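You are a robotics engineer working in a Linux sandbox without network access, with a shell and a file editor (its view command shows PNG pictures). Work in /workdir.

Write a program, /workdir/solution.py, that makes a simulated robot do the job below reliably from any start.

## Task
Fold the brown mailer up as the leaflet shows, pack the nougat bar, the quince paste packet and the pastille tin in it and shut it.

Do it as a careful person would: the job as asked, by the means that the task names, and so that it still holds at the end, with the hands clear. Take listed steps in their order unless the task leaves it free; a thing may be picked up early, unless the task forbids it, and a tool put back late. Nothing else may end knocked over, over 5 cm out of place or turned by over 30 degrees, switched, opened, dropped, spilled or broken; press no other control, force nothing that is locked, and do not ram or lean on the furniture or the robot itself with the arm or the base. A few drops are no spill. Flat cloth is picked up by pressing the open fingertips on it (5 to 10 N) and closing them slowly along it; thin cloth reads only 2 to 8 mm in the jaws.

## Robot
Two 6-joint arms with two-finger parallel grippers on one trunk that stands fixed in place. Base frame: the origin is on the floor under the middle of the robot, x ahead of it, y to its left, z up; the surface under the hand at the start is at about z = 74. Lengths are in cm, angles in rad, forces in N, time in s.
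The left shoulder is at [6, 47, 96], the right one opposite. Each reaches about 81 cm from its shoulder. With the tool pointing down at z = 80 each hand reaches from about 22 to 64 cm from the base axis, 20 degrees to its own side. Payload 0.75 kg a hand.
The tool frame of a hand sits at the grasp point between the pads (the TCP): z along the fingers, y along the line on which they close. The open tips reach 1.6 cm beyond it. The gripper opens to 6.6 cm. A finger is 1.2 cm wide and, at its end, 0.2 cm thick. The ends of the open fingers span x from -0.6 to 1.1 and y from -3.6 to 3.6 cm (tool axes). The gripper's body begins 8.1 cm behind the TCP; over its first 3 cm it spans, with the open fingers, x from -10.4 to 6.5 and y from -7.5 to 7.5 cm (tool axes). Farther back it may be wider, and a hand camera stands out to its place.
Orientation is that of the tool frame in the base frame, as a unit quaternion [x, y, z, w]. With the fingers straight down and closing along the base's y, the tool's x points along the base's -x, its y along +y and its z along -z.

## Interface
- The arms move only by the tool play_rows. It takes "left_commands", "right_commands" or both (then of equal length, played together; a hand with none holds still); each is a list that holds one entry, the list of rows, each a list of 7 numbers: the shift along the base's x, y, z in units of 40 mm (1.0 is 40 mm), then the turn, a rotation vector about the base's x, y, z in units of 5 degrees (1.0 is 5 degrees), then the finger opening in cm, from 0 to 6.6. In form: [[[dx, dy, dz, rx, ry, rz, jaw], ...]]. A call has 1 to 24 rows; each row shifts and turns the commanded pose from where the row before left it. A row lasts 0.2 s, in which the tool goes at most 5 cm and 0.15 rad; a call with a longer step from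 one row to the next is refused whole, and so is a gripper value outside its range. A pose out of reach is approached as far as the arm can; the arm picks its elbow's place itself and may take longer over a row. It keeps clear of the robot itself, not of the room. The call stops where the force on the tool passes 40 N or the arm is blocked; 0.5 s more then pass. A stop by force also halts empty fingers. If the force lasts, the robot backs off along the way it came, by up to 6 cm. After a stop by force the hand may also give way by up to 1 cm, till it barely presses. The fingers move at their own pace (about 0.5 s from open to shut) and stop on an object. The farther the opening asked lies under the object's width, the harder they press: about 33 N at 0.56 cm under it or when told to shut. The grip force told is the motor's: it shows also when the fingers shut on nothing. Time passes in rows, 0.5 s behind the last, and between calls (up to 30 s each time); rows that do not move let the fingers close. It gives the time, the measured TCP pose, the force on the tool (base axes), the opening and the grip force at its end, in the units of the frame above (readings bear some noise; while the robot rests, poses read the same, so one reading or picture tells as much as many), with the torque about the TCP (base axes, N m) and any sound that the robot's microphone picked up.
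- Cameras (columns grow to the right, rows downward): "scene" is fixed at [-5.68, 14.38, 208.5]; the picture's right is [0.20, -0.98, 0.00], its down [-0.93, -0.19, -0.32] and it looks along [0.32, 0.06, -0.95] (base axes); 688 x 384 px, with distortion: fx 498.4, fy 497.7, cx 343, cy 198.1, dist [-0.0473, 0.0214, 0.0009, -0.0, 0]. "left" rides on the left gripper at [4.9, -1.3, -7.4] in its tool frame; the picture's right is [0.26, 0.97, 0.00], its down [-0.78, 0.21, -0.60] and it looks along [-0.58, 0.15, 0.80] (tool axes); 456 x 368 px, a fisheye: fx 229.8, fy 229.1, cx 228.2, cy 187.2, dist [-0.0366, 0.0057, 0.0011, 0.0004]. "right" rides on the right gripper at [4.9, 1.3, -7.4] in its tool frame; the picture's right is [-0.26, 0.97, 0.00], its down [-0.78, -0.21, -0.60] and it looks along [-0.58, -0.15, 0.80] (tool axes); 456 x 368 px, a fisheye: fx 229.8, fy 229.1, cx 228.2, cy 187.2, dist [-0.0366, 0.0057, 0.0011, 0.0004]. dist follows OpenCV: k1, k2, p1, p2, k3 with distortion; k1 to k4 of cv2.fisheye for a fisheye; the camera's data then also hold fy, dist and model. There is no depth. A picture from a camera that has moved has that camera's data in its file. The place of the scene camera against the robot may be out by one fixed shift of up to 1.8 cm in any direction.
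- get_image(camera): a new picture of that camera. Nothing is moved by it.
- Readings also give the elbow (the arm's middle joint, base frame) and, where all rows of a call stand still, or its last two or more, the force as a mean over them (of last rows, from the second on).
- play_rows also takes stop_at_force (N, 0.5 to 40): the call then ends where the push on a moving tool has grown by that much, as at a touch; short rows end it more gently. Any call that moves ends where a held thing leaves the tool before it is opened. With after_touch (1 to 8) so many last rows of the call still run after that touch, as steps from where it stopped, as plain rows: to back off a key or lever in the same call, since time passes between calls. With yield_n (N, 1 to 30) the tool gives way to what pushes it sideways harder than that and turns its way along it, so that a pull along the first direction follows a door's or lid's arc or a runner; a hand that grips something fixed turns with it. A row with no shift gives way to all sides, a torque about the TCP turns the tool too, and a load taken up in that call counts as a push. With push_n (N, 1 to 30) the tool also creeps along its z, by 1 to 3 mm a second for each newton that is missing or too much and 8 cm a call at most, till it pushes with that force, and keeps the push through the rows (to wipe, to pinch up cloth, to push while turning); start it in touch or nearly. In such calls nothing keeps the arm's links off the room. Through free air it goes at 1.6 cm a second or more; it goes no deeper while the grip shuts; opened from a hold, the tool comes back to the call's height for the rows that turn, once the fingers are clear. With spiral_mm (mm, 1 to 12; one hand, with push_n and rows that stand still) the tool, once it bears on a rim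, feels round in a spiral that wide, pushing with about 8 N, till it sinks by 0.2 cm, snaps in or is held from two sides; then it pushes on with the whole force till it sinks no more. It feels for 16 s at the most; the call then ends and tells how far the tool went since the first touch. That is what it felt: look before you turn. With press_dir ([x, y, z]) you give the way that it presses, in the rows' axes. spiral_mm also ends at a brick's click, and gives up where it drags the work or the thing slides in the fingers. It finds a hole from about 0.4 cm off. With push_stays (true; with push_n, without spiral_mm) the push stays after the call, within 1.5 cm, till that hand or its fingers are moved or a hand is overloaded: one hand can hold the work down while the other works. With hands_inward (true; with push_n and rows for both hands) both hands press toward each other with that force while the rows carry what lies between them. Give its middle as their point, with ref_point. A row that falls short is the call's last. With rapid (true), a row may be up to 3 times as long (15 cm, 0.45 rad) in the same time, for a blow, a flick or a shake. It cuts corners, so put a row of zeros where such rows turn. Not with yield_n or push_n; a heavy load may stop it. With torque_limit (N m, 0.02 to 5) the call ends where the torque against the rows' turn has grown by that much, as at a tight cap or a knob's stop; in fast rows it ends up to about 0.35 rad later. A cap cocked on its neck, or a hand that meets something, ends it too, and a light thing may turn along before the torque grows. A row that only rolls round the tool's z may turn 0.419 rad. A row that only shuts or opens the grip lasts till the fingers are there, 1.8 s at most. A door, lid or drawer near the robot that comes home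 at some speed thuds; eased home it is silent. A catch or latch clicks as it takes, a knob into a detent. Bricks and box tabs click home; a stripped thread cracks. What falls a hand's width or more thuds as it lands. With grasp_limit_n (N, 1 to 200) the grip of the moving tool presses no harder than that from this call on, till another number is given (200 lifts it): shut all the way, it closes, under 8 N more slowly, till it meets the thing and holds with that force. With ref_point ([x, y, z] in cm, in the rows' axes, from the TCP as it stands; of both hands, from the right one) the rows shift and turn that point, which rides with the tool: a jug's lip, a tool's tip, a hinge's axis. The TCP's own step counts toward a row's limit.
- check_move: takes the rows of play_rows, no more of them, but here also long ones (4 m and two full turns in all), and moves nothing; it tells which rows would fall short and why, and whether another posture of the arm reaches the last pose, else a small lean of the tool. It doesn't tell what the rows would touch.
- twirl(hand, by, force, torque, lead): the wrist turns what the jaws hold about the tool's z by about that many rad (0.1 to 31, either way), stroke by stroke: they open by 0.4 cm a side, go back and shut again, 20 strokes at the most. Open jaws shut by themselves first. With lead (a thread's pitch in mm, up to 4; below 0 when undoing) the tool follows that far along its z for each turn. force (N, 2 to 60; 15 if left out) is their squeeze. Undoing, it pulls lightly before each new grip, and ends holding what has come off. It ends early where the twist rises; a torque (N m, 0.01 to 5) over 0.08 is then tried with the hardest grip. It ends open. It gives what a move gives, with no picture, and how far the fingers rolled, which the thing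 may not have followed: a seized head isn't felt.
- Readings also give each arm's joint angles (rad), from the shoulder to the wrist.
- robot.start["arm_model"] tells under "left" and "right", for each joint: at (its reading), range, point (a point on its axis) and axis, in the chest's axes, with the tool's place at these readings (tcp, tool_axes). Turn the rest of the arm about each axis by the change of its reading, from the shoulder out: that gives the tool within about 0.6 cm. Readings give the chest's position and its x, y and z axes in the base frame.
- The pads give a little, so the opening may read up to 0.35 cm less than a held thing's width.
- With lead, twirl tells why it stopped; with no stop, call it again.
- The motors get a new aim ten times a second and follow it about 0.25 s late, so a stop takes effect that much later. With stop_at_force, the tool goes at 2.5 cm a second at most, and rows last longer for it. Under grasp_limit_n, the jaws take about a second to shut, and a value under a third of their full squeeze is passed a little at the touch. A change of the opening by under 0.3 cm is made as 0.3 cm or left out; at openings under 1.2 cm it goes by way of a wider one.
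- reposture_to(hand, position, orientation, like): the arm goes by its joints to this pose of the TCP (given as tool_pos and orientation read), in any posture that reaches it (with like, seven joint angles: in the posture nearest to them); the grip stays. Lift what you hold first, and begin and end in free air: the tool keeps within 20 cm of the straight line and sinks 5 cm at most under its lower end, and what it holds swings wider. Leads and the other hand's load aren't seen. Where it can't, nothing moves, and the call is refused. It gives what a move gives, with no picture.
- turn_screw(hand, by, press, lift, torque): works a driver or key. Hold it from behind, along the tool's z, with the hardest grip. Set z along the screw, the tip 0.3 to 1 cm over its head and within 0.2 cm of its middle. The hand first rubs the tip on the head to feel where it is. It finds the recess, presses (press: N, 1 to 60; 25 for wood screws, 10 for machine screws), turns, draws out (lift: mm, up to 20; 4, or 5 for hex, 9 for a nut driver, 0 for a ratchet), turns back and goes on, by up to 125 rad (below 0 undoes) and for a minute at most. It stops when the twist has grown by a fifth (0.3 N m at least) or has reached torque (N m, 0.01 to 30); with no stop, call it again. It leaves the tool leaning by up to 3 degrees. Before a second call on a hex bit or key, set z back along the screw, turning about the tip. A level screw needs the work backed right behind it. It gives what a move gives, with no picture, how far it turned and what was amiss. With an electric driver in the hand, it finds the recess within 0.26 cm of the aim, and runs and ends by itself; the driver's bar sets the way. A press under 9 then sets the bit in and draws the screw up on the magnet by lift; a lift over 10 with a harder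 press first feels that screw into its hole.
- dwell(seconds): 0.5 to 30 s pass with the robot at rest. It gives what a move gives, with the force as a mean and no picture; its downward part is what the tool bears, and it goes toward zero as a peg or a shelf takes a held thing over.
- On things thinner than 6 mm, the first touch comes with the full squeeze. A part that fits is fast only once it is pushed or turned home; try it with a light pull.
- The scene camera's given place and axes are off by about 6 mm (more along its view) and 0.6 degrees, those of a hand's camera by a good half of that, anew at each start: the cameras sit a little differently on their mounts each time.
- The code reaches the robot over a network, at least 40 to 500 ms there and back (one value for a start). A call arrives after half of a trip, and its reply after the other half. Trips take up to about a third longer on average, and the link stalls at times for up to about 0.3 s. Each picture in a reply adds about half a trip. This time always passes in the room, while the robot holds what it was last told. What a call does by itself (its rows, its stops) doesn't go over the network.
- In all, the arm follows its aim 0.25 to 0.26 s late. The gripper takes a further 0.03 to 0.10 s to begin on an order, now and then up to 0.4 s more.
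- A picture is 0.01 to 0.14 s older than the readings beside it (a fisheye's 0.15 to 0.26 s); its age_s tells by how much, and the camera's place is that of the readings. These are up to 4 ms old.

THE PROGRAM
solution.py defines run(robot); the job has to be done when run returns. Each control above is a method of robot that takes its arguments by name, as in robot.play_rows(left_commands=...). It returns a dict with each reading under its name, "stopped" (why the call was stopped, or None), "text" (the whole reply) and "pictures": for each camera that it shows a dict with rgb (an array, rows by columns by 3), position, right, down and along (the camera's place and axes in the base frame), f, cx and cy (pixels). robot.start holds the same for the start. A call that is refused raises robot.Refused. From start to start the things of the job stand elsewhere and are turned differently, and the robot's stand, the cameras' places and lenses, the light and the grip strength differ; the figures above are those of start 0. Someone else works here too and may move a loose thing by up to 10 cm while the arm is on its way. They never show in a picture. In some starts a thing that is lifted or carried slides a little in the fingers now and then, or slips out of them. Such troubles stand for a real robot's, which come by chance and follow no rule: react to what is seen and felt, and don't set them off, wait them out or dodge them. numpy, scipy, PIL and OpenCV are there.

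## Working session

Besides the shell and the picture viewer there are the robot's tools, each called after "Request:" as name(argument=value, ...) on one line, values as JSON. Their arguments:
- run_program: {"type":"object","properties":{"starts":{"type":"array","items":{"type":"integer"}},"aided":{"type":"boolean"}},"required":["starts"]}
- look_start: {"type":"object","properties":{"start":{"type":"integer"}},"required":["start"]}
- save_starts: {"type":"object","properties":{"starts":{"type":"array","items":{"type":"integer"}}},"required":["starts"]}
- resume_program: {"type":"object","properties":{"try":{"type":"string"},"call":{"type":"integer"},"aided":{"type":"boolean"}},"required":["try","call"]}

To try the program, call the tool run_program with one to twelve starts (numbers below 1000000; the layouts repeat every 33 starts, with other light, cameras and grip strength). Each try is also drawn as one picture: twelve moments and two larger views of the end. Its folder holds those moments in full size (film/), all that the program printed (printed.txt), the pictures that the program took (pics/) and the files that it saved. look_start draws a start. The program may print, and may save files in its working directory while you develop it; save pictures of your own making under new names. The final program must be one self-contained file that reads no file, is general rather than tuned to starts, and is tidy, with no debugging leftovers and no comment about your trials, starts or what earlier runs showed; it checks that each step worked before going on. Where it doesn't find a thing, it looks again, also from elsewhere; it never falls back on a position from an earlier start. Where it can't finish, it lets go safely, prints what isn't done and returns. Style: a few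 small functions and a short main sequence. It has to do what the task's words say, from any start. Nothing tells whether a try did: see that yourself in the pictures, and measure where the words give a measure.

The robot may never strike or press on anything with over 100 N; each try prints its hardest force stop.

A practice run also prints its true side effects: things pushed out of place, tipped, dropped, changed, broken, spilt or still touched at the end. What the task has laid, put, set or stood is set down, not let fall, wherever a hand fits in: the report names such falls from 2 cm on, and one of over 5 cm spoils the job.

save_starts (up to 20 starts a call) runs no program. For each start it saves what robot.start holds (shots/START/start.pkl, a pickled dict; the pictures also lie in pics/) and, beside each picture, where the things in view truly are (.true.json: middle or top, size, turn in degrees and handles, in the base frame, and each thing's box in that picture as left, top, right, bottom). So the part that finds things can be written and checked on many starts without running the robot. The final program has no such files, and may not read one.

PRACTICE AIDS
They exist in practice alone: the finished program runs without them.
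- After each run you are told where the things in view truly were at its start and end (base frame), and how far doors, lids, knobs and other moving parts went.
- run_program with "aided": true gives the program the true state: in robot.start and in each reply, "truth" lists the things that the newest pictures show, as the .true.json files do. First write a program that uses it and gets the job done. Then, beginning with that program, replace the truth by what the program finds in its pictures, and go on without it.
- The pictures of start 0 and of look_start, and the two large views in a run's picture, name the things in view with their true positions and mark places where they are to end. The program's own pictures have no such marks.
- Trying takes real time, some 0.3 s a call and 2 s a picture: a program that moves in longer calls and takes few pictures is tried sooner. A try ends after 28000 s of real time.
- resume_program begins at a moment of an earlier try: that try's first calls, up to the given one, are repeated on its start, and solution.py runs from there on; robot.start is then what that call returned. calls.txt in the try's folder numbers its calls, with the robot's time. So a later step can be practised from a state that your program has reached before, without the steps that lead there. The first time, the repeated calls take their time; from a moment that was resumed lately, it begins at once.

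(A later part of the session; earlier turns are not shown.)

```bash
cd /workdir && wc -l *.py && cat steps.py && cat exp.py
```

```text
  1060 build.py
    22 cam.py
    25 comp.py
    71 dev.py
    27 exp.py
    98 exp2.py
    98 exp_.py
    16 exp_main.py
    37 fake.py
    25 fing.py
    43 fing2.py
    11 fing3.py
    22 fitfric.py
    17 fitk.py
    99 hands.py
    15 jt.py
    25 kin.py
    80 lib0.py
    13 loc.py
     8 mk.py
    15 mont.py
   221 motion.py
    51 pnp.py
    36 prim.py
    10 rp.py
    10 rq.py
   191 sim.py
  1063 solution.py
   348 steps.py
    15 sv.py
    12 top.py
     8 tr.py
   284 vision.py
    22 vt.py
    13 vt2.py
  4111 total
FLAT = {**dict.fromkeys(CREASES, 0.0), 'pose': np.zeros(4)}


def ramp(a, *knots):
    """Interpolate in a table whose first column is a."""
    return [np.interp(a, [k[0] for k in knots], column) for column in list(zip(*knots))[1:]]


def riding(panel, point, R, angles):
    """Where a point and axes given on the flat blank go when the creases take these angles."""
    S, t = fold({**FLAT, **angles})[panel]
    return S @ point + t, S @ R


def seek(b, name):
    """Where a good lies; if no camera shows it, the hands look from above the table."""
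    for spot in (None, (36, 28), (44, 14), (28, 20)):
        if spot:
            b.travel({h: [(np.array([spot[0], -SIDE[h] * spot[1], TABLE + 22]), tool((0, SIDE[h]), 15, -X), 6.6)] for h in HANDS})
        found = [f for camera in ('scene', *HANDS) if (f := find_good(b.view(camera), b.x, name))]
        if found:
            return min(found, key=lambda f: f[2])[:2]
    raise Failed(f'the {name} is not to be seen')


def choose_grip(b, *places):
    """A hand, and its axes at each place (middle, turn), for holding a good across its width as upright as can be."""
    for tilt in (0, 12, -12, 25, -25, 40, -40):
        for hand in sorted(HANDS, key=lambda h: SIDE[h] * places[0][0][1]):
            options = [[R for R in (turn(Z, yaw + flip) @ tool((1, 0), tilt, X) for flip in (0, 180))
                        if all(b.arm[hand].fits(middle + z * Z, R) for z in (0, 17 - middle[2] + TABLE))]
                       for middle, yaw in places]
            if all(options):
                return hand, *(min(Rs, key=lambda R: np.abs((middle + BULK @ R.T)[:, 0] - 38).max())
                               for Rs, (middle, _) in zip(options, places))
    raise Failed('a good is out of reach')


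def carry(b, name, goal, yaw):
    """Pick a good up and set it down at a goal."""
    (middle, turned), width = seek(b, name), GOODS[name][1]
    for _ in range(4):
        middle = np.r_[middle[:2], TABLE + 0.45]
        hand, R, S = choose_grip(b, (middle, turned), (goal + 0.55 * Z, yaw))
        b.travel({hand: [(middle + 16 * Z, R, 6.6), (middle + 9 * Z,)]})
        seen = find_good(b.view(hand), b.x, name)
        print('  good', name, hand, middle, turned, seen, b.truth.get(name, {}).get('centre'), b.truth.get(name, {}).get('yaw'), b.bias)  #dev
        if seen and seen[2] < 1 and np.linalg.norm((seen[0] - middle)[:2]) < 3 and abs(off := (seen[1] - turned + 90) % 180 - 90) < 12:
            break
        middle, turned = seen[:2] if seen else seek(b, name)
    else:
        raise Failed(f'the {name} could not be made out')
    middle[:2], R = seen[0][:2], turn(Z, off) @ R
    b.move({hand: [(middle + 4 * Z, R), (middle,)]}, step=1.5, rest=1)
    b.grip(hand, 0, grasp_limit_n=8, rest=4)
    b.show(f'gripped {b.arm[hand].opening}', hand)  #dev
    b.move({hand: [(middle + 2 * Z,), (middle + 16 * Z,)]}, free=True)
    if abs(b.arm[hand].opening - width) > 0.6:
        raise Failed(f'the {name} is not in the fingers')
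    b.travel({hand: [(np.r_[goal[:2], TABLE + 16.5], S, 0)]})
    b.move({hand: [(goal + 3 * Z,), (goal + 0.55 * Z,)]}, step=1.5, rest=1)
    b.grip(hand, width + 0.9, grasp_limit_n=200, rest=1)
    b.show(f'set {b.truth.get(name, {}).get("centre")} {goal}', hand)  #dev
    b.move({hand: [(np.r_[goal[:2], TABLE + 16.5],)]}, free=True)


def clear_room(b):
    """Move the goods that lie where the blank is to go."""
    for name in GOODS:
        middle, _ = seek(b, name)
        if -29 < middle[1] < 29:
            carry(b, name, np.array([48.5, -23, TABLE]), 0)


def pressing(b, hand, pose, spot):
    """The waypoint that puts the shut fingers on a spot of the blank at this pose, leaning as the reach asks."""
    tip = pose[:3] + turn(Z, pose[3]) @ (SIDE[hand] * spot[0], spot[1], 0.4)
    out = (tip - b.arm[hand].points[0])[:2]
    return tip, tool(out, *ramp(np.linalg.norm(out), (28, -20), (44, 0), (56, 20), (68, 45)), -X), 0


def drag(b, goal):
    """Slide the blank toward a pose, with a fingertip on each side of it."""
    for share in (1.08, 0.5, 0.25):
        poses = np.linspace(b.x['pose'], b.x['pose'] + share * (goal - b.x['pose']), 6)
        spots = {h: next((s for s in ((14, 0), (12, 9), (11, 18.5), (19, 0), (12, -9))
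                          if all(b.arm[h].fits(*pressing(b, h, p, s)[:2]) for p in poses[[0, -1]])), None) for h in HANDS}
        if all(spots.values()):
            break
    else:
        raise Failed('the blank is out of reach')
    print('  drag', share, spots)  #dev
    paths = {h: [pressing(b, h, p, spots[h]) for p in poses] for h in HANDS}
    b.travel({h: [(p[0][0] + 8 * Z, p[0][1], 0), (p[0][0] + 2 * Z,)] for h, p in paths.items()})
    b.move({h: [(p[0][0] + 0.6 * Z,), p[0], (*p[0], -6 * Z), *((*w, 3.5 * unit(p[-1][0] - p[0][0]) - 6 * Z) for w in p)]
            for h, p in paths.items()}, step=1.5, rest=1, may_stop=True)
    tips = {h: b.arm[h].pose()[0] for h in HANDS}
    b.x['pose'] = min(poses, key=lambda p: sum(np.linalg.norm(pressing(b, h, p, spots[h])[0] - tips[h]) for h in HANDS))
    b.show('dragged', 'left', False)  #dev
    b.move({h: [(p, None, None, 0 * Z), (p + 2 * Z,), (p + 10 * Z, None, 6.6)] for h, p in tips.items()}, free=True)
    b.see(*HANDS)


def shift(b, goal):
    for _ in range(5):
        if np.all(np.abs(b.x['pose'] - goal) < (0.8, 1.2, 1, 2.5)):
            return
        drag(b, goal)


def lift_edge(b, hand, edge, out, lean, top, squeeze, press, slide=0.5):
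    """Crease a flat panel: one fingertip presses at the crease, the other nips the free edge, and the hand rolls up."""
    out = np.array([*out, 0.0])
    edge, axis = np.array([*edge, 0.55 * np.sin(np.radians(lean))]), np.cross(out, Z)
    along = axis * np.sign(axis @ (-1, 1, 0))
    R = tool(along[:2], lean, -along)

    def outer(d, z, a):
        return finger(edge + d * out + z * Z, turn(axis, a) @ R, 6.6, out)

    b.fly(hand, outer(1, 6, -5), outer(0.7, 1.5, -5))
    b.see(hand)
    b.go(hand, outer(0.7, 0.8, -6), outer(0.7, 0, -6), (None, None, None, -2 * Z), outer(-slide, 0, -5), step=0.5, grasp_limit_n=squeeze)
    b.log('touch', hand, edge, out)  #dev
    edge += out * min(0, (b.at(hand) - outer(0, 0, -5)[0]) @ out)
    b.go(hand, (*outer(-0.3, 0, -3), -9 * Z), (None, None, 6.2), angle=0.03, rest=2)
    b.log('shut', hand, edge, out)  #dev
    push = -np.clip(9 + press - b.arm[hand].force[2], 4, 24) * Z
    b.go(hand, (None, None, None, push), *[(*finger(edge - 6.6 * out + CARD * Z, turn(axis, a) @ R, 6.3, -out)[:2], 4)
                                           for a in (0, 1.5, 3, 6, top)], angle=0.05)
    b.log('top', hand, edge, out, True)  #dev


def crease(b, name, *how, tries=((4, 18), (6, 21), (5, 18))):
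    for forces in tries:
        print('  crease', name, forces)  #dev
        try:
            lift_edge(b, *how, *forces)
        except Failed as why:
            print(why)  #dev
        hand, (u, v), (du, dv) = how[:3]
        b.grip(hand, 6.6, grasp_limit_n=200)
        p = b.at(hand)
        b.go(hand, (None, None, None, 0 * Z), (p + (0.5 * du, 0.5 * dv, 1),), (p + (2 * du, 2 * dv, 5),),
             ((u - 2 * du, v - 2 * dv, 9), tool((-1, 0), 25) if dv == 0 else tool((-1, 0), 25, X)), free=True)
        b.see(hand)
        b.show('off', hand)  #dev
        if b.x[name] > 9:
            return
    raise Failed(f'the {name} panel could not be lifted')


def place(b):
    for _ in range(3):  #dev
        try: b.calibrate(); break  #dev
        except Failed as why: print(why)  #dev
    b.bias = b.x['pose'] - b.pose(); b.seed = int(abs(b.bias[3]) * 1e4); print('calib', b.bias, np.degrees(b.x['left joints']), np.degrees(b.x['right joints']))  #dev
    clear_room(b)
    shift(b, FIRST)
    b.calibrate()
    b.bias = b.x['pose'] - b.pose(); print('calib', b.bias, np.degrees(b.x['left joints']), np.degrees(b.x['right joints']))  #dev
    shift(b, FIRST)


def crease_sides(b):
    crease(b, 'left inner', 'left', (22.92, 0), (1, 0), 8, 44)
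    b.away('left')
    crease(b, 'right inner', 'right', (22.92, 0), (1, 0), 8, 44)
    shift(b, FIRST)
    crease(b, 'right wing', 'right', (13.9, 18.3), (1, 0), 36, 36)


def crease_front(b):
    shift(b, SECOND)
    b.away('left')
    crease(b, 'front', 'right', (6, -12.1), (0, -1), 30, 42,
           tries=b.order((12, 26, 0.8), (14, 26, 0.8), (12, 23, 0.8), (16, 28, 0.8)))


GRIP = np.array([10.2, 16.3, CARD / 2]), turn(Z, 10) @ tool((-1, 0), 90)


def take_wing(b):
    """Pinch the right wing, which stands a little off the table."""
    p, R = riding('right wing', *GRIP, {'right wing': 40})

    def under(u, z):
        return finger((u, p[1] + (u - p[0]) * R[1, 2] / R[0, 2], z), R, 6.6, X)

    b.fly('right', under(15.4, 4), under(14.9, 1.6))
    b.go('right', under(14.6, 0.5), under(13.2, 0.5), under(p[0] + 0.6, 0.9), step=0.9)
    b.show('under', 'right')  #dev
    b.go('right', (p, R, 0), step=0.7, rest=2)
    b.show('pinch', 'right')  #dev


def fold_front(b):
    b.hold('left', -1, 2.3, tool((-1, 0), 36), 20)
    b.show('hold', 'left', False)  #dev

    def behind(a):
        r, low, tilt, jaw = ramp(a, (8, 6.1, 0.3, 8, 6.6), (20, 6.1, 1.2, 8, 6.6), (45, 6.2, 1.3, 8, 6.6), (70, 5.6, 0.3, 10, 5), (110, 5, 0, 15, 3))
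        p = polar(r, a) + polar(CARD / 2, a - 90) - (0, low)
        return finger((3.5, -5.65 - p[0], p[1] + CARD / 2), turn(Y, 27) @ tool((0, 1), tilt, X), jaw, -Y)

    p, R, jaw = behind(8)
    b.fly('right', (p + (0, -1.1, 7), R, jaw), (p + (0, -1.1, 1.5),))
    b.go('right', (p - 1.1 * Y,), *map(behind, np.linspace(8, 95, 8)), step=1.2)
    b.show('front 95', 'right', peek=True)  #dev
    top = b.pick(152, 156)
    b.go('right', *map(behind, np.linspace(95, top, 6)), (None, None, None, (0, 2, -4)), step=1, rest=3, may_stop=True)
    b.show(f'front max {top}', 'right', peek=True)  #dev
    b.wait(14)
    b.show('dwelt', 'right', False, peek=True)  #dev
    b.go('right', (None, None, None, 0 * Z), *map(behind, (130, 105, 80)), step=2)
    b.away(*HANDS, by=(2, 0, 9))
    b.see(*HANDS)
    b.show('out', 'right')  #dev


def fold_back(b):
    """Carry the lid forward by its wing, which folds the back wall."""
    b.hold('left', -3, -2.2, tool((-0.6, 1), 15, Y), 22)
    b.show('hold', 'left', False)  #dev
    b.see('right')
    take_wing(b)

    def carried(back, lid, wing):
        return riding('right wing', *GRIP, {'back': back, 'lid': lid, 'right wing': wing})

    knots = (0, 0, 40), (50, 0, 28), (68, 0, 20), (88, -8, -15), (107, -36, 3), (136, -82, 10)
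    b.go('right', *[carried(a, *ramp(a, *knots)) for a in np.linspace(0, 136, 15)],
         (None, None, None, (0, -2, -6)), step=1.5, rest=3, may_stop=True)
    b.show('back max', 'right', peek=True)  #dev
    b.wait(12)
    b.show('dwelt', 'right', False, peek=True)  #dev
    b.go('right', (*carried(120, -72, 10), None, 0 * Z), carried(104, -58, 10), carried(88, -42, 10), step=2)
    let_go(b, 'right', 4.5)
    b.away(*HANDS, by=(2, 0, 8))
    b.see(*HANDS)
    b.show('out', 'right')  #dev


def fold_ear(b, hand, w):
    """Sweep an ear inward with the shut fingers; w is 1 at the back and -1 at the front."""
    def behind(a):
        p = polar(3.6, a) + polar(0.7 if a < 60 else 0.35, a - 90)
        z, = ramp(a, (30, 1.6), (80, 2.2), (160, 1.3))
        return (9 + p[0], w * (5.65 - p[1]), z), tool((-1, 0.2 + 0.2 * w), 46 + 2 * w), 0

    wall = 'back' if w > 0 else 'front'
    v = w * (8 + 4 / np.tan(np.radians(b.x[wall] - 4)) - 0.09 * min(0, b.x[f'{hand} {wall} ear']))
    b.fly(hand, ((18, v, 8), *behind(0)[1:]), ((16.5, v, 2),))
    b.go(hand, ((12.6, v, 1.6),), *map(behind, np.linspace(0, 170, 15)), step=1.5, rest=1, may_stop=True)
    b.show('ear', hand, peek=True, at=(5, 0, 3), zoom=1.4)  #dev
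    b.go(hand, behind(145), behind(120), behind(90), ((14, w * 2.5, 2.5),), ((19, w * 2.5, 6),), free=True)


def fold_ears(b, hand):
    for w in (1, -1):
        fold_ear(b, hand, w)
    b.see(hand)
    b.show('out', hand, at=(5, 0, 3), zoom=1.4)  #dev


def hold_back(b, hand):
    """Pinch the back wall from the side, across its flat ear, and stand it upright."""
    def grip(off, a):
        R = turn(X, -90) @ tool((-1, 0), 54, X)
        return riding('back', (7.6, 8.5, CARD / 2) - off * R[:, 2] * (1.2, 0.7, 0), R, {'back': a})

    a = b.x['back']
    p, R = grip(8, a)
    b.fly(hand, (p + (2, 0, 4), R, 5), (p,))
    b.go(hand, grip(0, a), step=1.5)
    b.show('astride', hand, peek=True, eye=(-18, -40, 30), at=(-9, 0, 6))  #dev
    b.grip(hand, 0, rest=2)
    b.go(hand, (None, None, None, -5 * Z), (*grip(0, (a + 90) / 2), None, -9 * Z), grip(0, 91), angle=0.07, rest=2)
    b.show('upright', hand, peek=True, eye=(-18, -40, 30), at=(-9, 0, 6))  #dev


def hold_front(b, hand, u, tilt):
    """Pinch the front wall from above, stand it upright and press the box on the table with it."""
    def grip(off, a):
        R = turn(X, 90) @ tool((-1, 0), tilt, X)
        return riding('front', (u, -9.4, CARD / 2) - off * R[:, 2], R, {'front': a})

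    a = (b.x['front'] + 90) / 2
    b.fly(hand, (*grip(10, a), 4.5), grip(5, a))
    b.go(hand, grip(0, a), step=1.5)
    b.grip(hand, 0, rest=2)
    b.go(hand, (*grip(0, 93), None, -14 * Z), rest=1)
    b.show('front held', hand, peek=True)  #dev


def let_go(b, hand, jaw=4):
    """Open a pinch and draw the fingers off along themselves."""
    b.go(hand, (None, None, None, 0 * Z))
    b.grip(hand, jaw, rest=1)
    b.go(hand, (b.aim(hand) - 8 * b.axes(hand).T @ b.arm[hand].aim[1][:, 2],), free=True)


def tips(P, Q):
    """The waypoint that puts the inner fingertip at P and the outer at Q, both given as (u, z)."""
    d = np.subtract(Q, P)
    tilt = np.degrees(np.arctan2(-d[1], d[0]))
    v, lean = ramp(tilt, (5, -0.5, 22), (28, 0, 0))
    return (P[0] + d[0] / 2, v, P[1] + d[1] / 2), turn(Y, tilt) @ tool((0, 1), lean), np.hypot(*d)


def on_flap(outer, bend, along):
    """A place (u, z) on the outside of the inner wall, `along` from its crease."""
    return ((9.33, CARD / 2) + polar(6.51, outer) + polar(0.66, outer + bend / 2) + polar(along, outer + bend)
            + polar(CARD / 2, outer + bend - 90))


def round_wall(r, a):
    """The waypoint that puts the shut fingertips at this distance and angle from the outer wall's crease."""
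    u, z = polar(r, a)
    return (9.5 + u, 0, z + CARD / 2), tool((-1, 0), 48), 0


def raise_wall(b, hand):
    """Get under the flap's edge and swing it up; then push the outer wall itself upright, and let it spring back."""
    chord = np.linalg.norm(on_flap(0, b.x[hand + ' top'] + b.x[hand + ' inner'], 6.42) - (9.5, 0))
    arc = [round_wall(chord - d, a) for d, a in ((0.6, 2.5), (1.2, 10), (1.6, 22), (2, 36), (2.3, 50), (2.4, 65), (2.4, 80))]
    b.fly(hand, round_wall(17, 15), round_wall(16, 7))
    b.go(hand, round_wall(14.5, 2.3), *arc, step=1)
    b.show('swung', hand, peek=True)  #dev
    b.go(hand, round_wall(11, 60), round_wall(11.5, 30), round_wall(9, 11), round_wall(7, 12), step=2.5)
    b.show('under', hand, peek=True)  #dev
    b.go(hand, *[round_wall(5.5, a) for a in (17, 30, 45, 60, 75, 88, 97)], step=1.1, may_stop=True)
    b.show('pushed', hand, peek=True)  #dev
    b.go(hand, round_wall(5.6, 80), round_wall(5.6, 55))
    b.show('back', hand, peek=True)  #dev


def roll(b, hand):
    """Carry the flap up, over and down with one finger while the other backs the outer wall; then pinch the two walls."""
    kw = dict(eye=(9, -24, 26), at=(10 * SIDE[hand], 0, 4), zoom=1.3, peek=True)  #dev
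    path = [round_wall(5.8, 70), round_wall(5.8, 86), tips((10, 7.6), (10.6, 5.8))]
    for outer, bend, along, z in ((88, 45, 3, 5.8), (88, 70, 3.2, 5.2), (88, 95, 3.3, 4.7), (88, 120, 3.4, 4), (88, 145, 3.7, 3.4),
                                  (89, 165, 4.1, 2.9)):
        path.append(tips(on_flap(outer, bend, along), polar(z, outer) + (9.5, CARD / 2)))
    for k in range(0, 9, 3): b.go(hand, *path[k:k + 3], step=0.7, may_stop=True); b.show('roll', hand, **kw)  #dev
    b.heard = ''
    b.go(hand, ((9, -0.5, 2.4), turn(Y, -7) @ tool((0, 1), 22), 0), rest=4, may_stop=True)
    b.show(f'pinch {b.arm[hand].opening}', hand, **kw)  #dev
class Job(devify(Hands)):
    bias=np.zeros(4); seed=0
    def see(s,*cams):
        if not LOCAL: s.picture('scene')
        s.cheat(); n=s.look(*cams); d=s.x['pose']-s.pose()-s.bias; print('  look',n,d[[0,1,3]])
        if np.abs(d[:2]).max()>.6 or abs(d[3])>2.5: s.x['pose']=s.pose()+s.bias; print('  LOST')
    def order(s,*V): i=PAR.get('var',0) if LOCAL else s.seed; return [V[(i+j)%len(V)] for j in range(len(V))]
    def pick(s,*V): return s.order(*V)[0]
    def log(s,tag,hand,edge,out,snap=False):
        a=s.arm[hand]; R=s.axes(hand).T@a.pose()[1]; y=R[:,1]*np.sign(R[:,1]@out); o=s.at(hand)+y*a.opening/2-edge
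        print('  ',tag,'jaw',a.opening,'out %.2f z %.2f'%(o@out,o[2]),'F',(a.force@s.axes(hand)).round(),s.state())
        if snap and LOCAL: s.robot.snap(tag)
class Start(Job):
    pass
def rears(b):
    b.hold('left', 3.6, -2.2, tool((-1, 0), 22, X)); b.show('hold','left',False); fold_ears(b,'right')
def pinch(b):
    b.go('right',((17,0,7),)); b.away(*HANDS,by=(1,0,10)); b.see(*HANDS); hold_front(b,'right',2,12); b.see('left'); hold_back(b,'left'); let_go(b,'right')
    b.away('right',by=(1,0,3)); b.see('right'); b.show('held','right',False)
def rroll(b): b.fly('right',round_wall(13,45),round_wall(10,25)); b.go('right',round_wall(7,30),round_wall(5.6,45)); roll(b,'right')
def switch(b): let_go(b,'right'); b.see('right'); b.show('rolled','right',peek=True); hold_front(b,'right',3.8,38); let_go(b,'left'); b.away('left',by=(1,0,3)); b.see('left'); b.show('switched','left')
def free(b):
    for h in HANDS: let_go(b,h); b.away(h,by=(1,0,3))
    b.see(*HANDS); b.show('free','right')
STEPS=[('place',place),('sides',crease_sides),('crease',crease_front),('front',fold_front),('back',fold_back),('rears',rears),
 ('rwall',lambda b:raise_wall(b,'right')),('pinch',pinch),('rroll',rroll),('switch',switch),('lears',lambda b:fold_ears(b,'left')),('lwall',lambda b:raise_wall(b,'left')),('lroll',lambda b:roll(b,'left')),('free',free)]
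def run(robot): play(Start,robot,STEPS)
```

View /workdir/tmp/a.png

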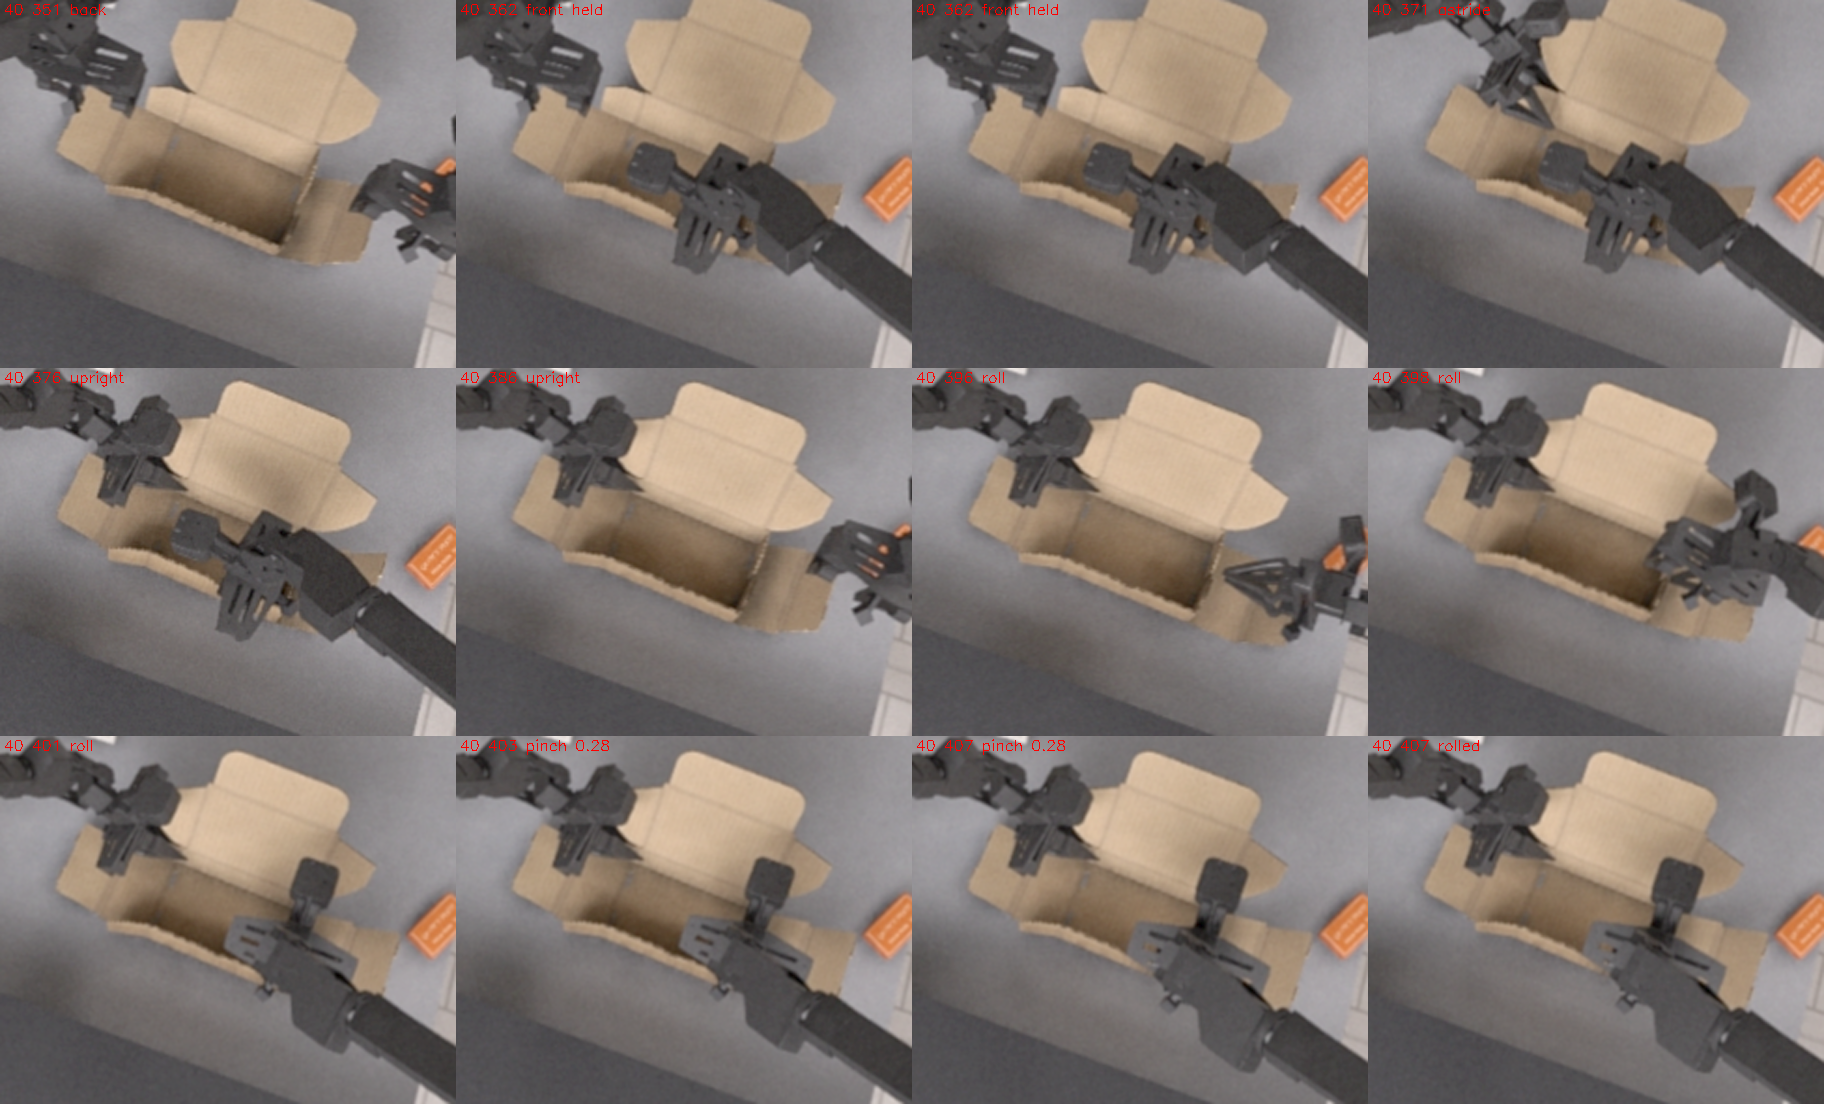

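```bash
cd /workdir && cat hands.py dev.py && cat motion.py
```

```text
SIDE = {'left': -1, 'right': 1}
OTHER = {'left': 'right', 'right': 'left'}
FIRST = np.array([31.5, -0.3, TABLE, -98])  # poses of the mailer at which both hands reach what they work on
SECOND = np.array([38.7, 1, TABLE, -93])


def tool(lean, tilt, eye=-Y):
    """Tool axes: the fingers lean `tilt` degrees off the vertical toward `lean`, the camera is on the side `eye`."""
    z = unit([*lean, 0]) * np.sin(np.radians(tilt)) - Z * np.cos(np.radians(tilt))
    return frame(z, np.cross(z, eye))


def polar(r, deg):
    return r * np.array([np.cos(np.radians(deg)), np.sin(np.radians(deg))])


def finger(point, R, jaw, side):
    """The waypoint that puts the tip of the finger toward `side` on a point."""
    return np.asarray(point, float) - R[:, 1] * np.sign(R[:, 1] @ side) * jaw / 2, R, jaw


class Hands(Body):
    """Moves in the mailer's frame. Points are given for the right hand, and mirrored for the left."""

    def __init__(self, robot):
        super().__init__(robot)
        self.x = unknown()
        self.tint = {camera: grey(picture) for camera, picture in robot.start['pictures'].items()}

    def axes(self, hand):
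        return turn(Z, self.x['pose'][3]) * [SIDE[hand], 1, 1]

    def at(self, hand):
        return (self.arm[hand].pose()[0] - self.x['pose'][:3]) @ self.axes(hand)

    def aim(self, hand):
        return (self.arm[hand].aim[0] - self.x['pose'][:3]) @ self.axes(hand)

    def placed(self, hand, path):
        B, out = self.axes(hand), []
        for p, R, jaw, push in (tuple(w) + (None,) * (4 - len(w)) for w in path):
            out.append((None if p is None else self.x['pose'][:3] + B @ p,
                        None if R is None else B @ R * [1, SIDE[hand], 1], jaw, None if push is None else B @ push))
        return out

    def go(self, hand, *path, **how):
        self.move({hand: self.placed(hand, path)}, **how)

    def fly(self, hand, *path):
        self.travel({hand: self.placed(hand, path)})

    def wait(self, seconds):
        self.note(self.robot.dwell(seconds=seconds))

    def view(self, camera):
        return View(camera, self.picture(camera), self.arm.get(camera), self.tint[camera])

    def picture(self, camera):
        return self.robot.get_image(camera=camera)['pictures'][camera]

    def look(self, *hands, creases={}):
        """Find the mailer again: roughly from above, then closely with these hands' cameras."""
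        views = [self.view(c) for c in ('scene', *hands)]
        self.x, _ = fit(views[:1], self.x, {'pose': [2, 2, 0.001, 6]}, (12, 7, 4, 2.5))
        self.x, support = fit(views, self.x, {'pose': [0.5, 0.5, 0.001, 1.5], **creases}, (8, 4, 2.5))
        return support

    def calibrate(self):
        """Find the flat blank, and from pictures of it the offsets of the joints and the cameras."""
        views, self.x['pose'] = [], FIRST
        for point, R in (((13, -3, 12), tool((-1, 0), 5)), ((17, 6, 7), tool((-1, 0), 40)),
                         ((14, 0, 10), tool((-1, 0.5), 15, (1, 0, 0)))):
            self.travel({h: self.placed(h, [(point, R, 6.6)]) for h in HANDS})
            views += [self.view(h) for h in HANDS]
        for hand in HANDS:
            self.x[hand + ' mount'] = camera_mount([v for v in views if v.name == hand])
        above = self.view('scene')
        self.x['pose'] = find_blank(views + [above], self.x)
        self.x, support = fit(views, self.x, {'pose': [2, 2, 0.001, 4], 'left joints': 0.03, 'right joints': 0.03},
                              (30, 20, 12, 6, 3, 2.5))
        for hand, arm in self.arm.items():
            arm.zero = self.x[hand + ' joints']
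            arm.aim = arm.pose() + arm.aim[2:]
        self.x, _ = fit([above], self.x, {'scene': [1.3, 1.3, 1.3, 0.01, 0.01, 0.01]}, (16, 10, 6, 3, 2.5))
        return support

    def hold(self, hand, u, v, R, force=18):
        """Press the card on the table with the shut fingers, and keep it so."""
        self.fly(hand, ((u, v, 10), R, 0), ((u, v, 3),))
        self.go(hand, ((u, v, 0.4),), (None, None, None, -force * Z), step=1.2)

    def away(self, *hands, by=(0, 0, 7)):
        """Take hands off the work, and to their own sides, from where their cameras see the mailer."""
        path = {}
        for hand in hands:
            start = self.aim(hand)
            path[hand] = self.placed(hand, [(None, None, None, 0 * Z), (start + 1.5 * unit(by),), (start + by,)])
        self.move(path)
        self.travel({h: self.placed(h, [((17, -1, 14), tool((-1, 0), 22), 6.6)]) for h in hands})
import builtins, pickle, copy, base64, zlib
np.set_printoptions(suppress=True,precision=2,linewidth=200)
LOCAL='PAR' in globals()
LOG=open('log.txt','w')
def print(*a):
    builtins.print(*a,file=LOG,flush=True)
    if globals().get('ECHO'): builtins.print(*a)
SHORT={'front':'F','back':'B','lid':'lid','tuck':'tuck'}
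for s_,S_ in (('left','L'),('right','R')):
    for a_,b_ in (('outer','o'),('top','t'),('inner','i'),('front ear','fe'),('back ear','be'),('wing','w')): SHORT[s_+' '+a_]=S_+b_
def crease_name(n): return n[13:].replace('wall top','top').replace(' wall','').replace(' flap','').replace('lid wing','wing')
def devify(Base):
  class Dev(Base):
    def __init__(s,robot):
        s.truth={}; s.fresh=set(); s.t=0; s.calls=0; s.shots=[]; s.lags=[]; s.marks={}; s.stops=0; s.take(robot.start); s.model={k:robot.start.get(k) for k in robot.start if k not in('pictures','truth')}; super().__init__(robot)
    def take(s,rep):
        s.fresh=set()
        for t in rep.get('truth',[]) or []: s.truth[t['name']]=t; s.fresh.add(t['name'])
    def note(s,rep):
        super().note(rep); s.last={k:np.array(v) for k,v in rep.items() if k.endswith('torque')}; s.take(rep); s.t=rep['time_s']; s.calls+=1
        x=[l for l in rep['text'].split('\n') if l and not l.startswith(('left_','right_','chest','time_s','left joints','right joints','stopped','stops so far','left hand out','right hand out','scene','picture'))]
        if x: print('TEXT',x)
        if 'out of reach' in rep['text']: print('TEXT',[l for l in rep['text'].split('\n') if 'out of reach' in l])
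    def move(s,paths,**k):
        t0={h:s.arm[h].told for h in paths}; free=k.pop('free',False); super().move(paths,**k)
        for h in paths if free else ():
            a=s.arm[h]; t=a.told; d=dict(h=h,t=s.t,q=a.q,told=t,way=a.way,run=a.goal-a.turned); a.settle(); s.lags.append({**d,'new':a.told})
    def ang(s): return {crease_name(n):t['now'] for n,t in s.truth.items() if 'now' in t}
    def pose(s): m=s.truth['brown mailer']; return np.array([*m['centre'][:2],74,m['yaw']])
    def cheat(s): s.x.update(s.ang())
    def picture(s,c):
        rep=s.robot.get_image(camera=c); s.calls+=1; s.take(rep)
        return rep['pictures'][c]
    def view(s,c):
        v=super().view(c)
        if not LOCAL:
            s.shots.append(dict(cam=c,pic={**v.data,'rgb':cv2.imencode('.png',np.asarray(v.data['rgb']))[1]},q=getattr(v,'q',None),opening=getattr(v,'opening',None),x=dict(s.x),ang=s.ang(),fresh={crease_name(n) for n in s.fresh},truth=dict(s.truth),t=s.t,tag=getattr(s,'tag','')))
        return v
    def mark(s,name):
        d={k:v for k,v in s.__dict__.items() if k not in('robot','arm','shots','marks','lags')}; d['heard']=''
        s.marks[name]=copy.deepcopy(dict(job=d,arm={h:a.__dict__ for h,a in s.arm.items()})); print('==',name,s.calls,round(s.t))
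        if LOCAL: s.robot.store(name,s.marks[name])
    @classmethod
    def restore(cls,robot,mark):
        s=cls.__new__(cls); s.__dict__.update(mark['job']); s.robot=robot; s.shots=[]; s.lags=[]; s.marks={}; s.arm={}; s.stops=0
        for h,d in mark['arm'].items(): s.arm[h]=Arm.__new__(Arm); s.arm[h].__dict__.update(d); 'goal' in d or s.arm[h].forget()
        return s
    def dump(s): pickle.dump(dict(model=s.model,shots=s.shots,lags=s.lags),open('views.pkl','wb')); pickle.dump(s.marks,open('marks.pkl','wb'))
    def state(s):
        m=s.truth.get('brown mailer')
        if not m: return ''
        d=(s.x['pose']-s.pose()-s.bias)[[0,1,3]]; out=[]; said=s.__dict__.setdefault('said',{})
        for n,t in s.truth.items():
            if 'now' in t and abs(t['now']-said.get(n,0))>2.5: said[n]=t['now']; out.append(f"{SHORT[crease_name(n)]}={t['now']:.0f}")
        return (f"box{d.round(1)}" if (abs(d)>[.35,.35,1.5]).any() else '')+('t%.0f '%m['tilt'] if m['tilt']>1.5 else ' ')+' '.join(out)
    def show(s,tag,h,snap=True,peek=False,**kw):
        a=s.arm[h]; s.tag=tag
        if peek and not LOCAL: s.view('scene')
        e=s.at(h)-s.aim(h); F=a.force@s.axes(h); print(tag,h[0],*(['e',e.round(1)] if abs(e).max()>.35 else []),*(['F',F.round()] if abs(F).max()>13 else []),s.state())
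        if snap and LOCAL: s.robot.snap(tag,**kw)
  return Dev
def play(Job,robot,STEPS):
    R=globals().get('RESUME') if LOCAL or robot.start['time_s']>1 else None; names=[n for n,_ in STEPS]; last=globals().get('LAST') or names[-1]
    b=Job.restore(robot,R[1]) if R else Job(robot)
    try:
        for name,step in STEPS[names.index(R[0]) if R else 0:names.index(last)+1]: b.mark(name); step(b)
        b.mark((names+['last'])[names.index(last)+1])
    except Failed as e: print('FAILED',e); b.show('failed','right',peek=True)
    except Exception:
        import traceback; print(traceback.format_exc())
    finally: print('time',b.t); b.dump()
from itertools import zip_longest

import numpy as np
import cv2
from scipy.optimize import least_squares
from scipy.spatial.transform import Rotation as Rot

X, Y, Z = np.eye(3)
HANDS = ('left', 'right')
JOINTS = [0, 1, 3, 4, 5, 6]                 # the readings list one joint that is fixed
TIP = np.array([0.4, 0.0, 1.55])            # middle of the fingers' ends, in tool axes
SLACK = np.array([0.003, 0.016, 0.008, 0.002, 0.005, 0.002])   # lag of each joint by friction, rad
STIFF = np.array([350, 265, 227, 60, 60, 30]) * 100            # of each joint, N cm per rad
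BULK = np.array([(-0.8, 7.5, -9.7), (-0.8, -7.5, -9.7), (-10.8, 0, -9.7), (6.1, 0, -9.7)])   # the gripper's body, from TIP
STAND = (17.5, 83.8)                        # how far ahead and how high the robot's stand reaches


class Failed(Exception):
    pass


def unit(v):
    return np.asarray(v, float) / np.linalg.norm(v)


def turn(axis, deg):
    return cv2.Rodrigues(unit(axis) * np.radians(deg))[0]


def frame(z, y):
    z = unit(z)
    y = unit(y - z * np.dot(y, z))
    return np.column_stack([np.cross(y, z), y, z])


def rotvec(R):
    return Rot.from_matrix(R).as_rotvec()


class Arm:
    """Kinematics of one arm, and what it was last told."""

    def __init__(self, start, hand):
        model, chest = start['arm_model'][hand], np.array(start['chest position'])
        self.q0 = np.array(model['at'])[JOINTS]
        self.range = np.array(model['range'])[JOINTS]
        self.points = np.array(model['point'])[JOINTS] + chest
        self.axes = np.array([unit(model['axis'][j]) for j in JOINTS])
        self.cross = [np.cross(np.eye(3), a) for a in self.axes]
        self.R0 = Rot.from_matrix(np.array(model['tool_axes']).T).as_matrix()
        self.tip0 = np.array(model['tcp']) + chest + self.R0 @ TIP
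        self.hand = hand
        self.zero = np.zeros(6)             # true joint angles less their readings
        self.read(start)
        self.forget()

    def read(self, reply):
        R = Rot.from_quat(reply[self.hand + '_orientation']).as_matrix()
        q = np.array(reply[self.hand + '_joint angles'])[JOINTS]
        self.q = self.ik(reply[self.hand + '_tool_pos'] + R @ TIP, R, q)[0] if abs(q[4]) > 0.3 else q
        self.opening = reply[self.hand + '_opening']
        self.force = np.array(reply[self.hand + '_force'])

    def fk(self, q):
        R, t, points, axes = np.eye(3), np.zeros(3), [], []
        for a, K, p, d in zip(self.axes, self.cross, self.points, q - self.q0):
            points.append(R @ p + t)
            axes.append(R @ a)
            step = np.eye(3) + np.sin(d) * K + (1 - np.cos(d)) * K @ K
            t, R = t + R @ (p - step @ p), R @ step
        tip, axes = R @ self.tip0 + t, np.array(axes)
        return tip, R @ self.R0, np.vstack([np.cross(axes, tip - np.array(points)).T, axes.T])

    def ik(self, tip, R, q):
        for _ in range(60):
            p, S, J = self.fk(q)
            miss = np.r_[tip - p, 20 * rotvec(R @ S.T)]
            if np.abs(miss).max() < 2e-3:
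                break
            J[3:] *= 20
            d = np.linalg.solve(J.T @ J + 0.05 * np.eye(6), J.T @ miss)
            q = q + d * min(1, 0.3 / np.abs(d).max())
        return q, np.abs(miss).max()

    def posture(self, tip, R):
        """Joint angles for a pose, with the wrist bent the usual way; None if it is out of reach."""
        for roll, spin in ((0, 0), (0, 2), (0, -2), (1.5, -1), (-1.5, 1)):
            q, miss = self.ik(tip, R, np.array([0.8 if self.hand == 'right' else -0.8, 0.5, 1.3, roll, 1.2, spin]))
            if q[4] < 0:
                q = q * [1, 1, 1, 1, -1, 1] + [0, 0, 0, np.pi, 0, np.pi]
            q = (q + np.pi) % (2 * np.pi) - np.pi
            if miss < 0.1 and self.allows(q, 0.03):
                return q
        return None

    def fits(self, tip, R):
        """Whether a pose is within reach, off the wrist's dead point and clear of the robot's stand."""
        if any(x < STAND[0] - 3 * (z > STAND[1]) for x, _, z in tip + BULK @ R.T):
            return False
        q = self.posture(tip, R)
        return q is not None and q[4] > 0.25 and self.allows(q, 0.07)

    def allows(self, q, margin=0):
        return np.all(q - self.zero > self.range[:, 0] + margin) and np.all(q - self.zero < self.range[:, 1] - margin)

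    def pose(self):
        return self.fk(self.q + self.zero)[:2]

    def forget(self):
        """Take the command to lie where the arm is, as it does at the start and after a stop."""
        self.told = self.goal = self.turned = self.q    # the command, the same less friction, and where it last turned
        self.way = np.zeros(6)
        self.aim = (*self.pose(), min(6.6, self.opening), np.zeros(3))

    def settle(self):
        """In free air the readings tell where the command lies."""
        sliding = np.abs(self.goal - self.turned) > 0.01
        self.told = self.q + np.where(sliding, SLACK * self.way, np.clip(self.told - self.q, -SLACK, SLACK))
        self.goal = self.q

    def solve(self, poses):
        """Joint readings for these true poses, plus what the soft joints give under each push."""
        q, goals = self.q + self.zero, []
        for tip, R, _, push in poses:
            q, miss = self.ik(tip, R, q)
            if miss > 0.3 or not self.allows(q):
                raise Failed(f'the {self.hand} hand cannot reach {np.round(tip)} {miss:.1f} {q.round(2)}')
            goals.append(q - self.zero + push @ self.fk(q)[2][:3] / STIFF)
        return goals

    def rows(self, goals, poses):
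        """Rows that lead the rubbing joints through these goals."""
        rows, (p0, R0, _) = [], self.fk(self.told)
        for goal, pose in zip(goals, poses):
            change = goal - self.goal
            moved = (np.abs(change) > 0.003) | (change * self.way > 0)
            self.turned = np.where(moved & (change * self.way <= 0), self.goal, self.turned)
            self.way, self.goal = np.where(moved, np.sign(change), self.way), np.where(moved, goal, self.goal)
            self.told, self.aim = goal + SLACK * self.way, pose
            p, R, _ = self.fk(self.told)
            shift, spin = (p - R @ TIP) - (p0 - R0 @ TIP), rotvec(R @ R0.T)
            cut = min(1, 4.9 / (np.linalg.norm(shift) + 1e-9), 0.148 / (np.linalg.norm(spin) + 1e-9))
            rows.append([float(v) for v in (*shift * cut / 4, *np.degrees(spin) * cut / 5, np.clip(pose[2], 0, 6.6))])
            R1 = Rot.from_rotvec(spin * cut).as_matrix() @ R0
            p0, R0 = p0 - R0 @ TIP + shift * cut + R1 @ TIP, R1
        self.told = self.ik(p0, R0, self.told)[0]
        return rows


def spread(paths, step, angle):
    """Cut the hands' paths into common steps."""
    n = max(map(len, paths.values()))
    paths = {h: p + [p[-1]] * (n - len(p)) for h, p in paths.items()}
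    out = {h: [] for h in paths}
    for k in range(1, n):
        legs = {h: (p[k - 1], p[k], rotvec(p[k][1] @ p[k - 1][1].T)) for h, p in paths.items()}
        size = max(max(np.linalg.norm(b[0] - a[0]) / step, np.linalg.norm(w) / angle, np.linalg.norm(b[3] - a[3]) / 6)
                   for a, b, w in legs.values())
        for t in np.linspace(0, 1, 1 + max(1, int(size + 0.999)))[1:]:
            for h, (a, b, w) in legs.items():
                tip, jaw, push = (a[i] + (b[i] - a[i]) * t for i in (0, 2, 3))
                out[h].append((tip, Rot.from_rotvec(w * t).as_matrix() @ a[1], jaw, push))
    return out


class Body:
    """Both arms, moved by the true poses of their fingertips."""

    def __init__(self, robot):
        self.robot = robot
        self.arm = {h: Arm(robot.start, h) for h in HANDS}
        self.heard = ''

    def note(self, reply):
        for arm in self.arm.values():
            arm.read(reply)
        self.heard += reply['text']

    def move(self, paths, step=2.5, angle=0.11, rest=0, free=False, may_stop=False, **options):
        """Take each hand through its waypoints (tip, R, jaw, push); None or a missing item stays as it was."""
        full = {h: [self.arm[h].aim] for h in paths}
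        for h, path in paths.items():
            for point in path:
                full[h].append(tuple(a if b is None else b for a, b in zip_longest(full[h][-1], point)))
        poses = {h: p + p[-1:] * rest for h, p in spread(full, step, angle).items()}
        goals = {h: self.arm[h].solve(p) for h, p in poses.items()}
        for k in range(0, len(next(iter(poses.values()))), 24):
            rows = {h + '_commands': [self.arm[h].rows(goals[h][k:k + 24], poses[h][k:k + 24])] for h in paths}
            reply = self.robot.play_rows(**rows, **options)
            self.note(reply)
            if reply['stopped'] or 'out of reach' in reply['text']:
                for h in paths:
                    self.arm[h].forget()
                if may_stop:
                    print('  STOP', reply['stopped'])  #dev
                    return
                raise Failed(f"a move was stopped: {reply['stopped'] or 'out of reach'}")
        for h in paths if free else ():
            self.arm[h].settle()

    def grip(self, hand, jaw, **options):
        """Move the fingers alone. With the wrist bent under a load the robot reports a stop, which does no harm."""
        self.move({hand: [(None, None, jaw)]}, may_stop=True, **options)
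        self.arm[hand].aim = (*self.arm[hand].aim[:2], jaw, self.arm[hand].aim[3])

    def travel(self, paths, **options):
        """A quick move through free air."""
        self.move({h: self.swing(h, *path[0][:3]) + path[1:] for h, path in paths.items()},
                  step=4, angle=0.14, rest=1, free=True, **options)

    def swing(self, hand, tip, R, jaw):
        """Waypoints to a pose by way of the joints, so that the wrist turns the way it can."""
        arm = self.arm[hand]
        q0, q1 = arm.q + arm.zero, arm.posture(tip, R)
        if q1 is None:
            raise Failed(f'the {hand} hand cannot reach {np.round(tip)}')
        path = []
        for t in np.linspace(0, 1, int(np.abs(q1 - q0).max() / 0.1) + 2)[1:]:
            p, S, _ = arm.fk(q0 + t * (q1 - q0))
            path.append((np.r_[p[:2], max(p[2], arm.aim[0][2] * (1 - t) + tip[2] * t)], S, jaw))
        return path
```

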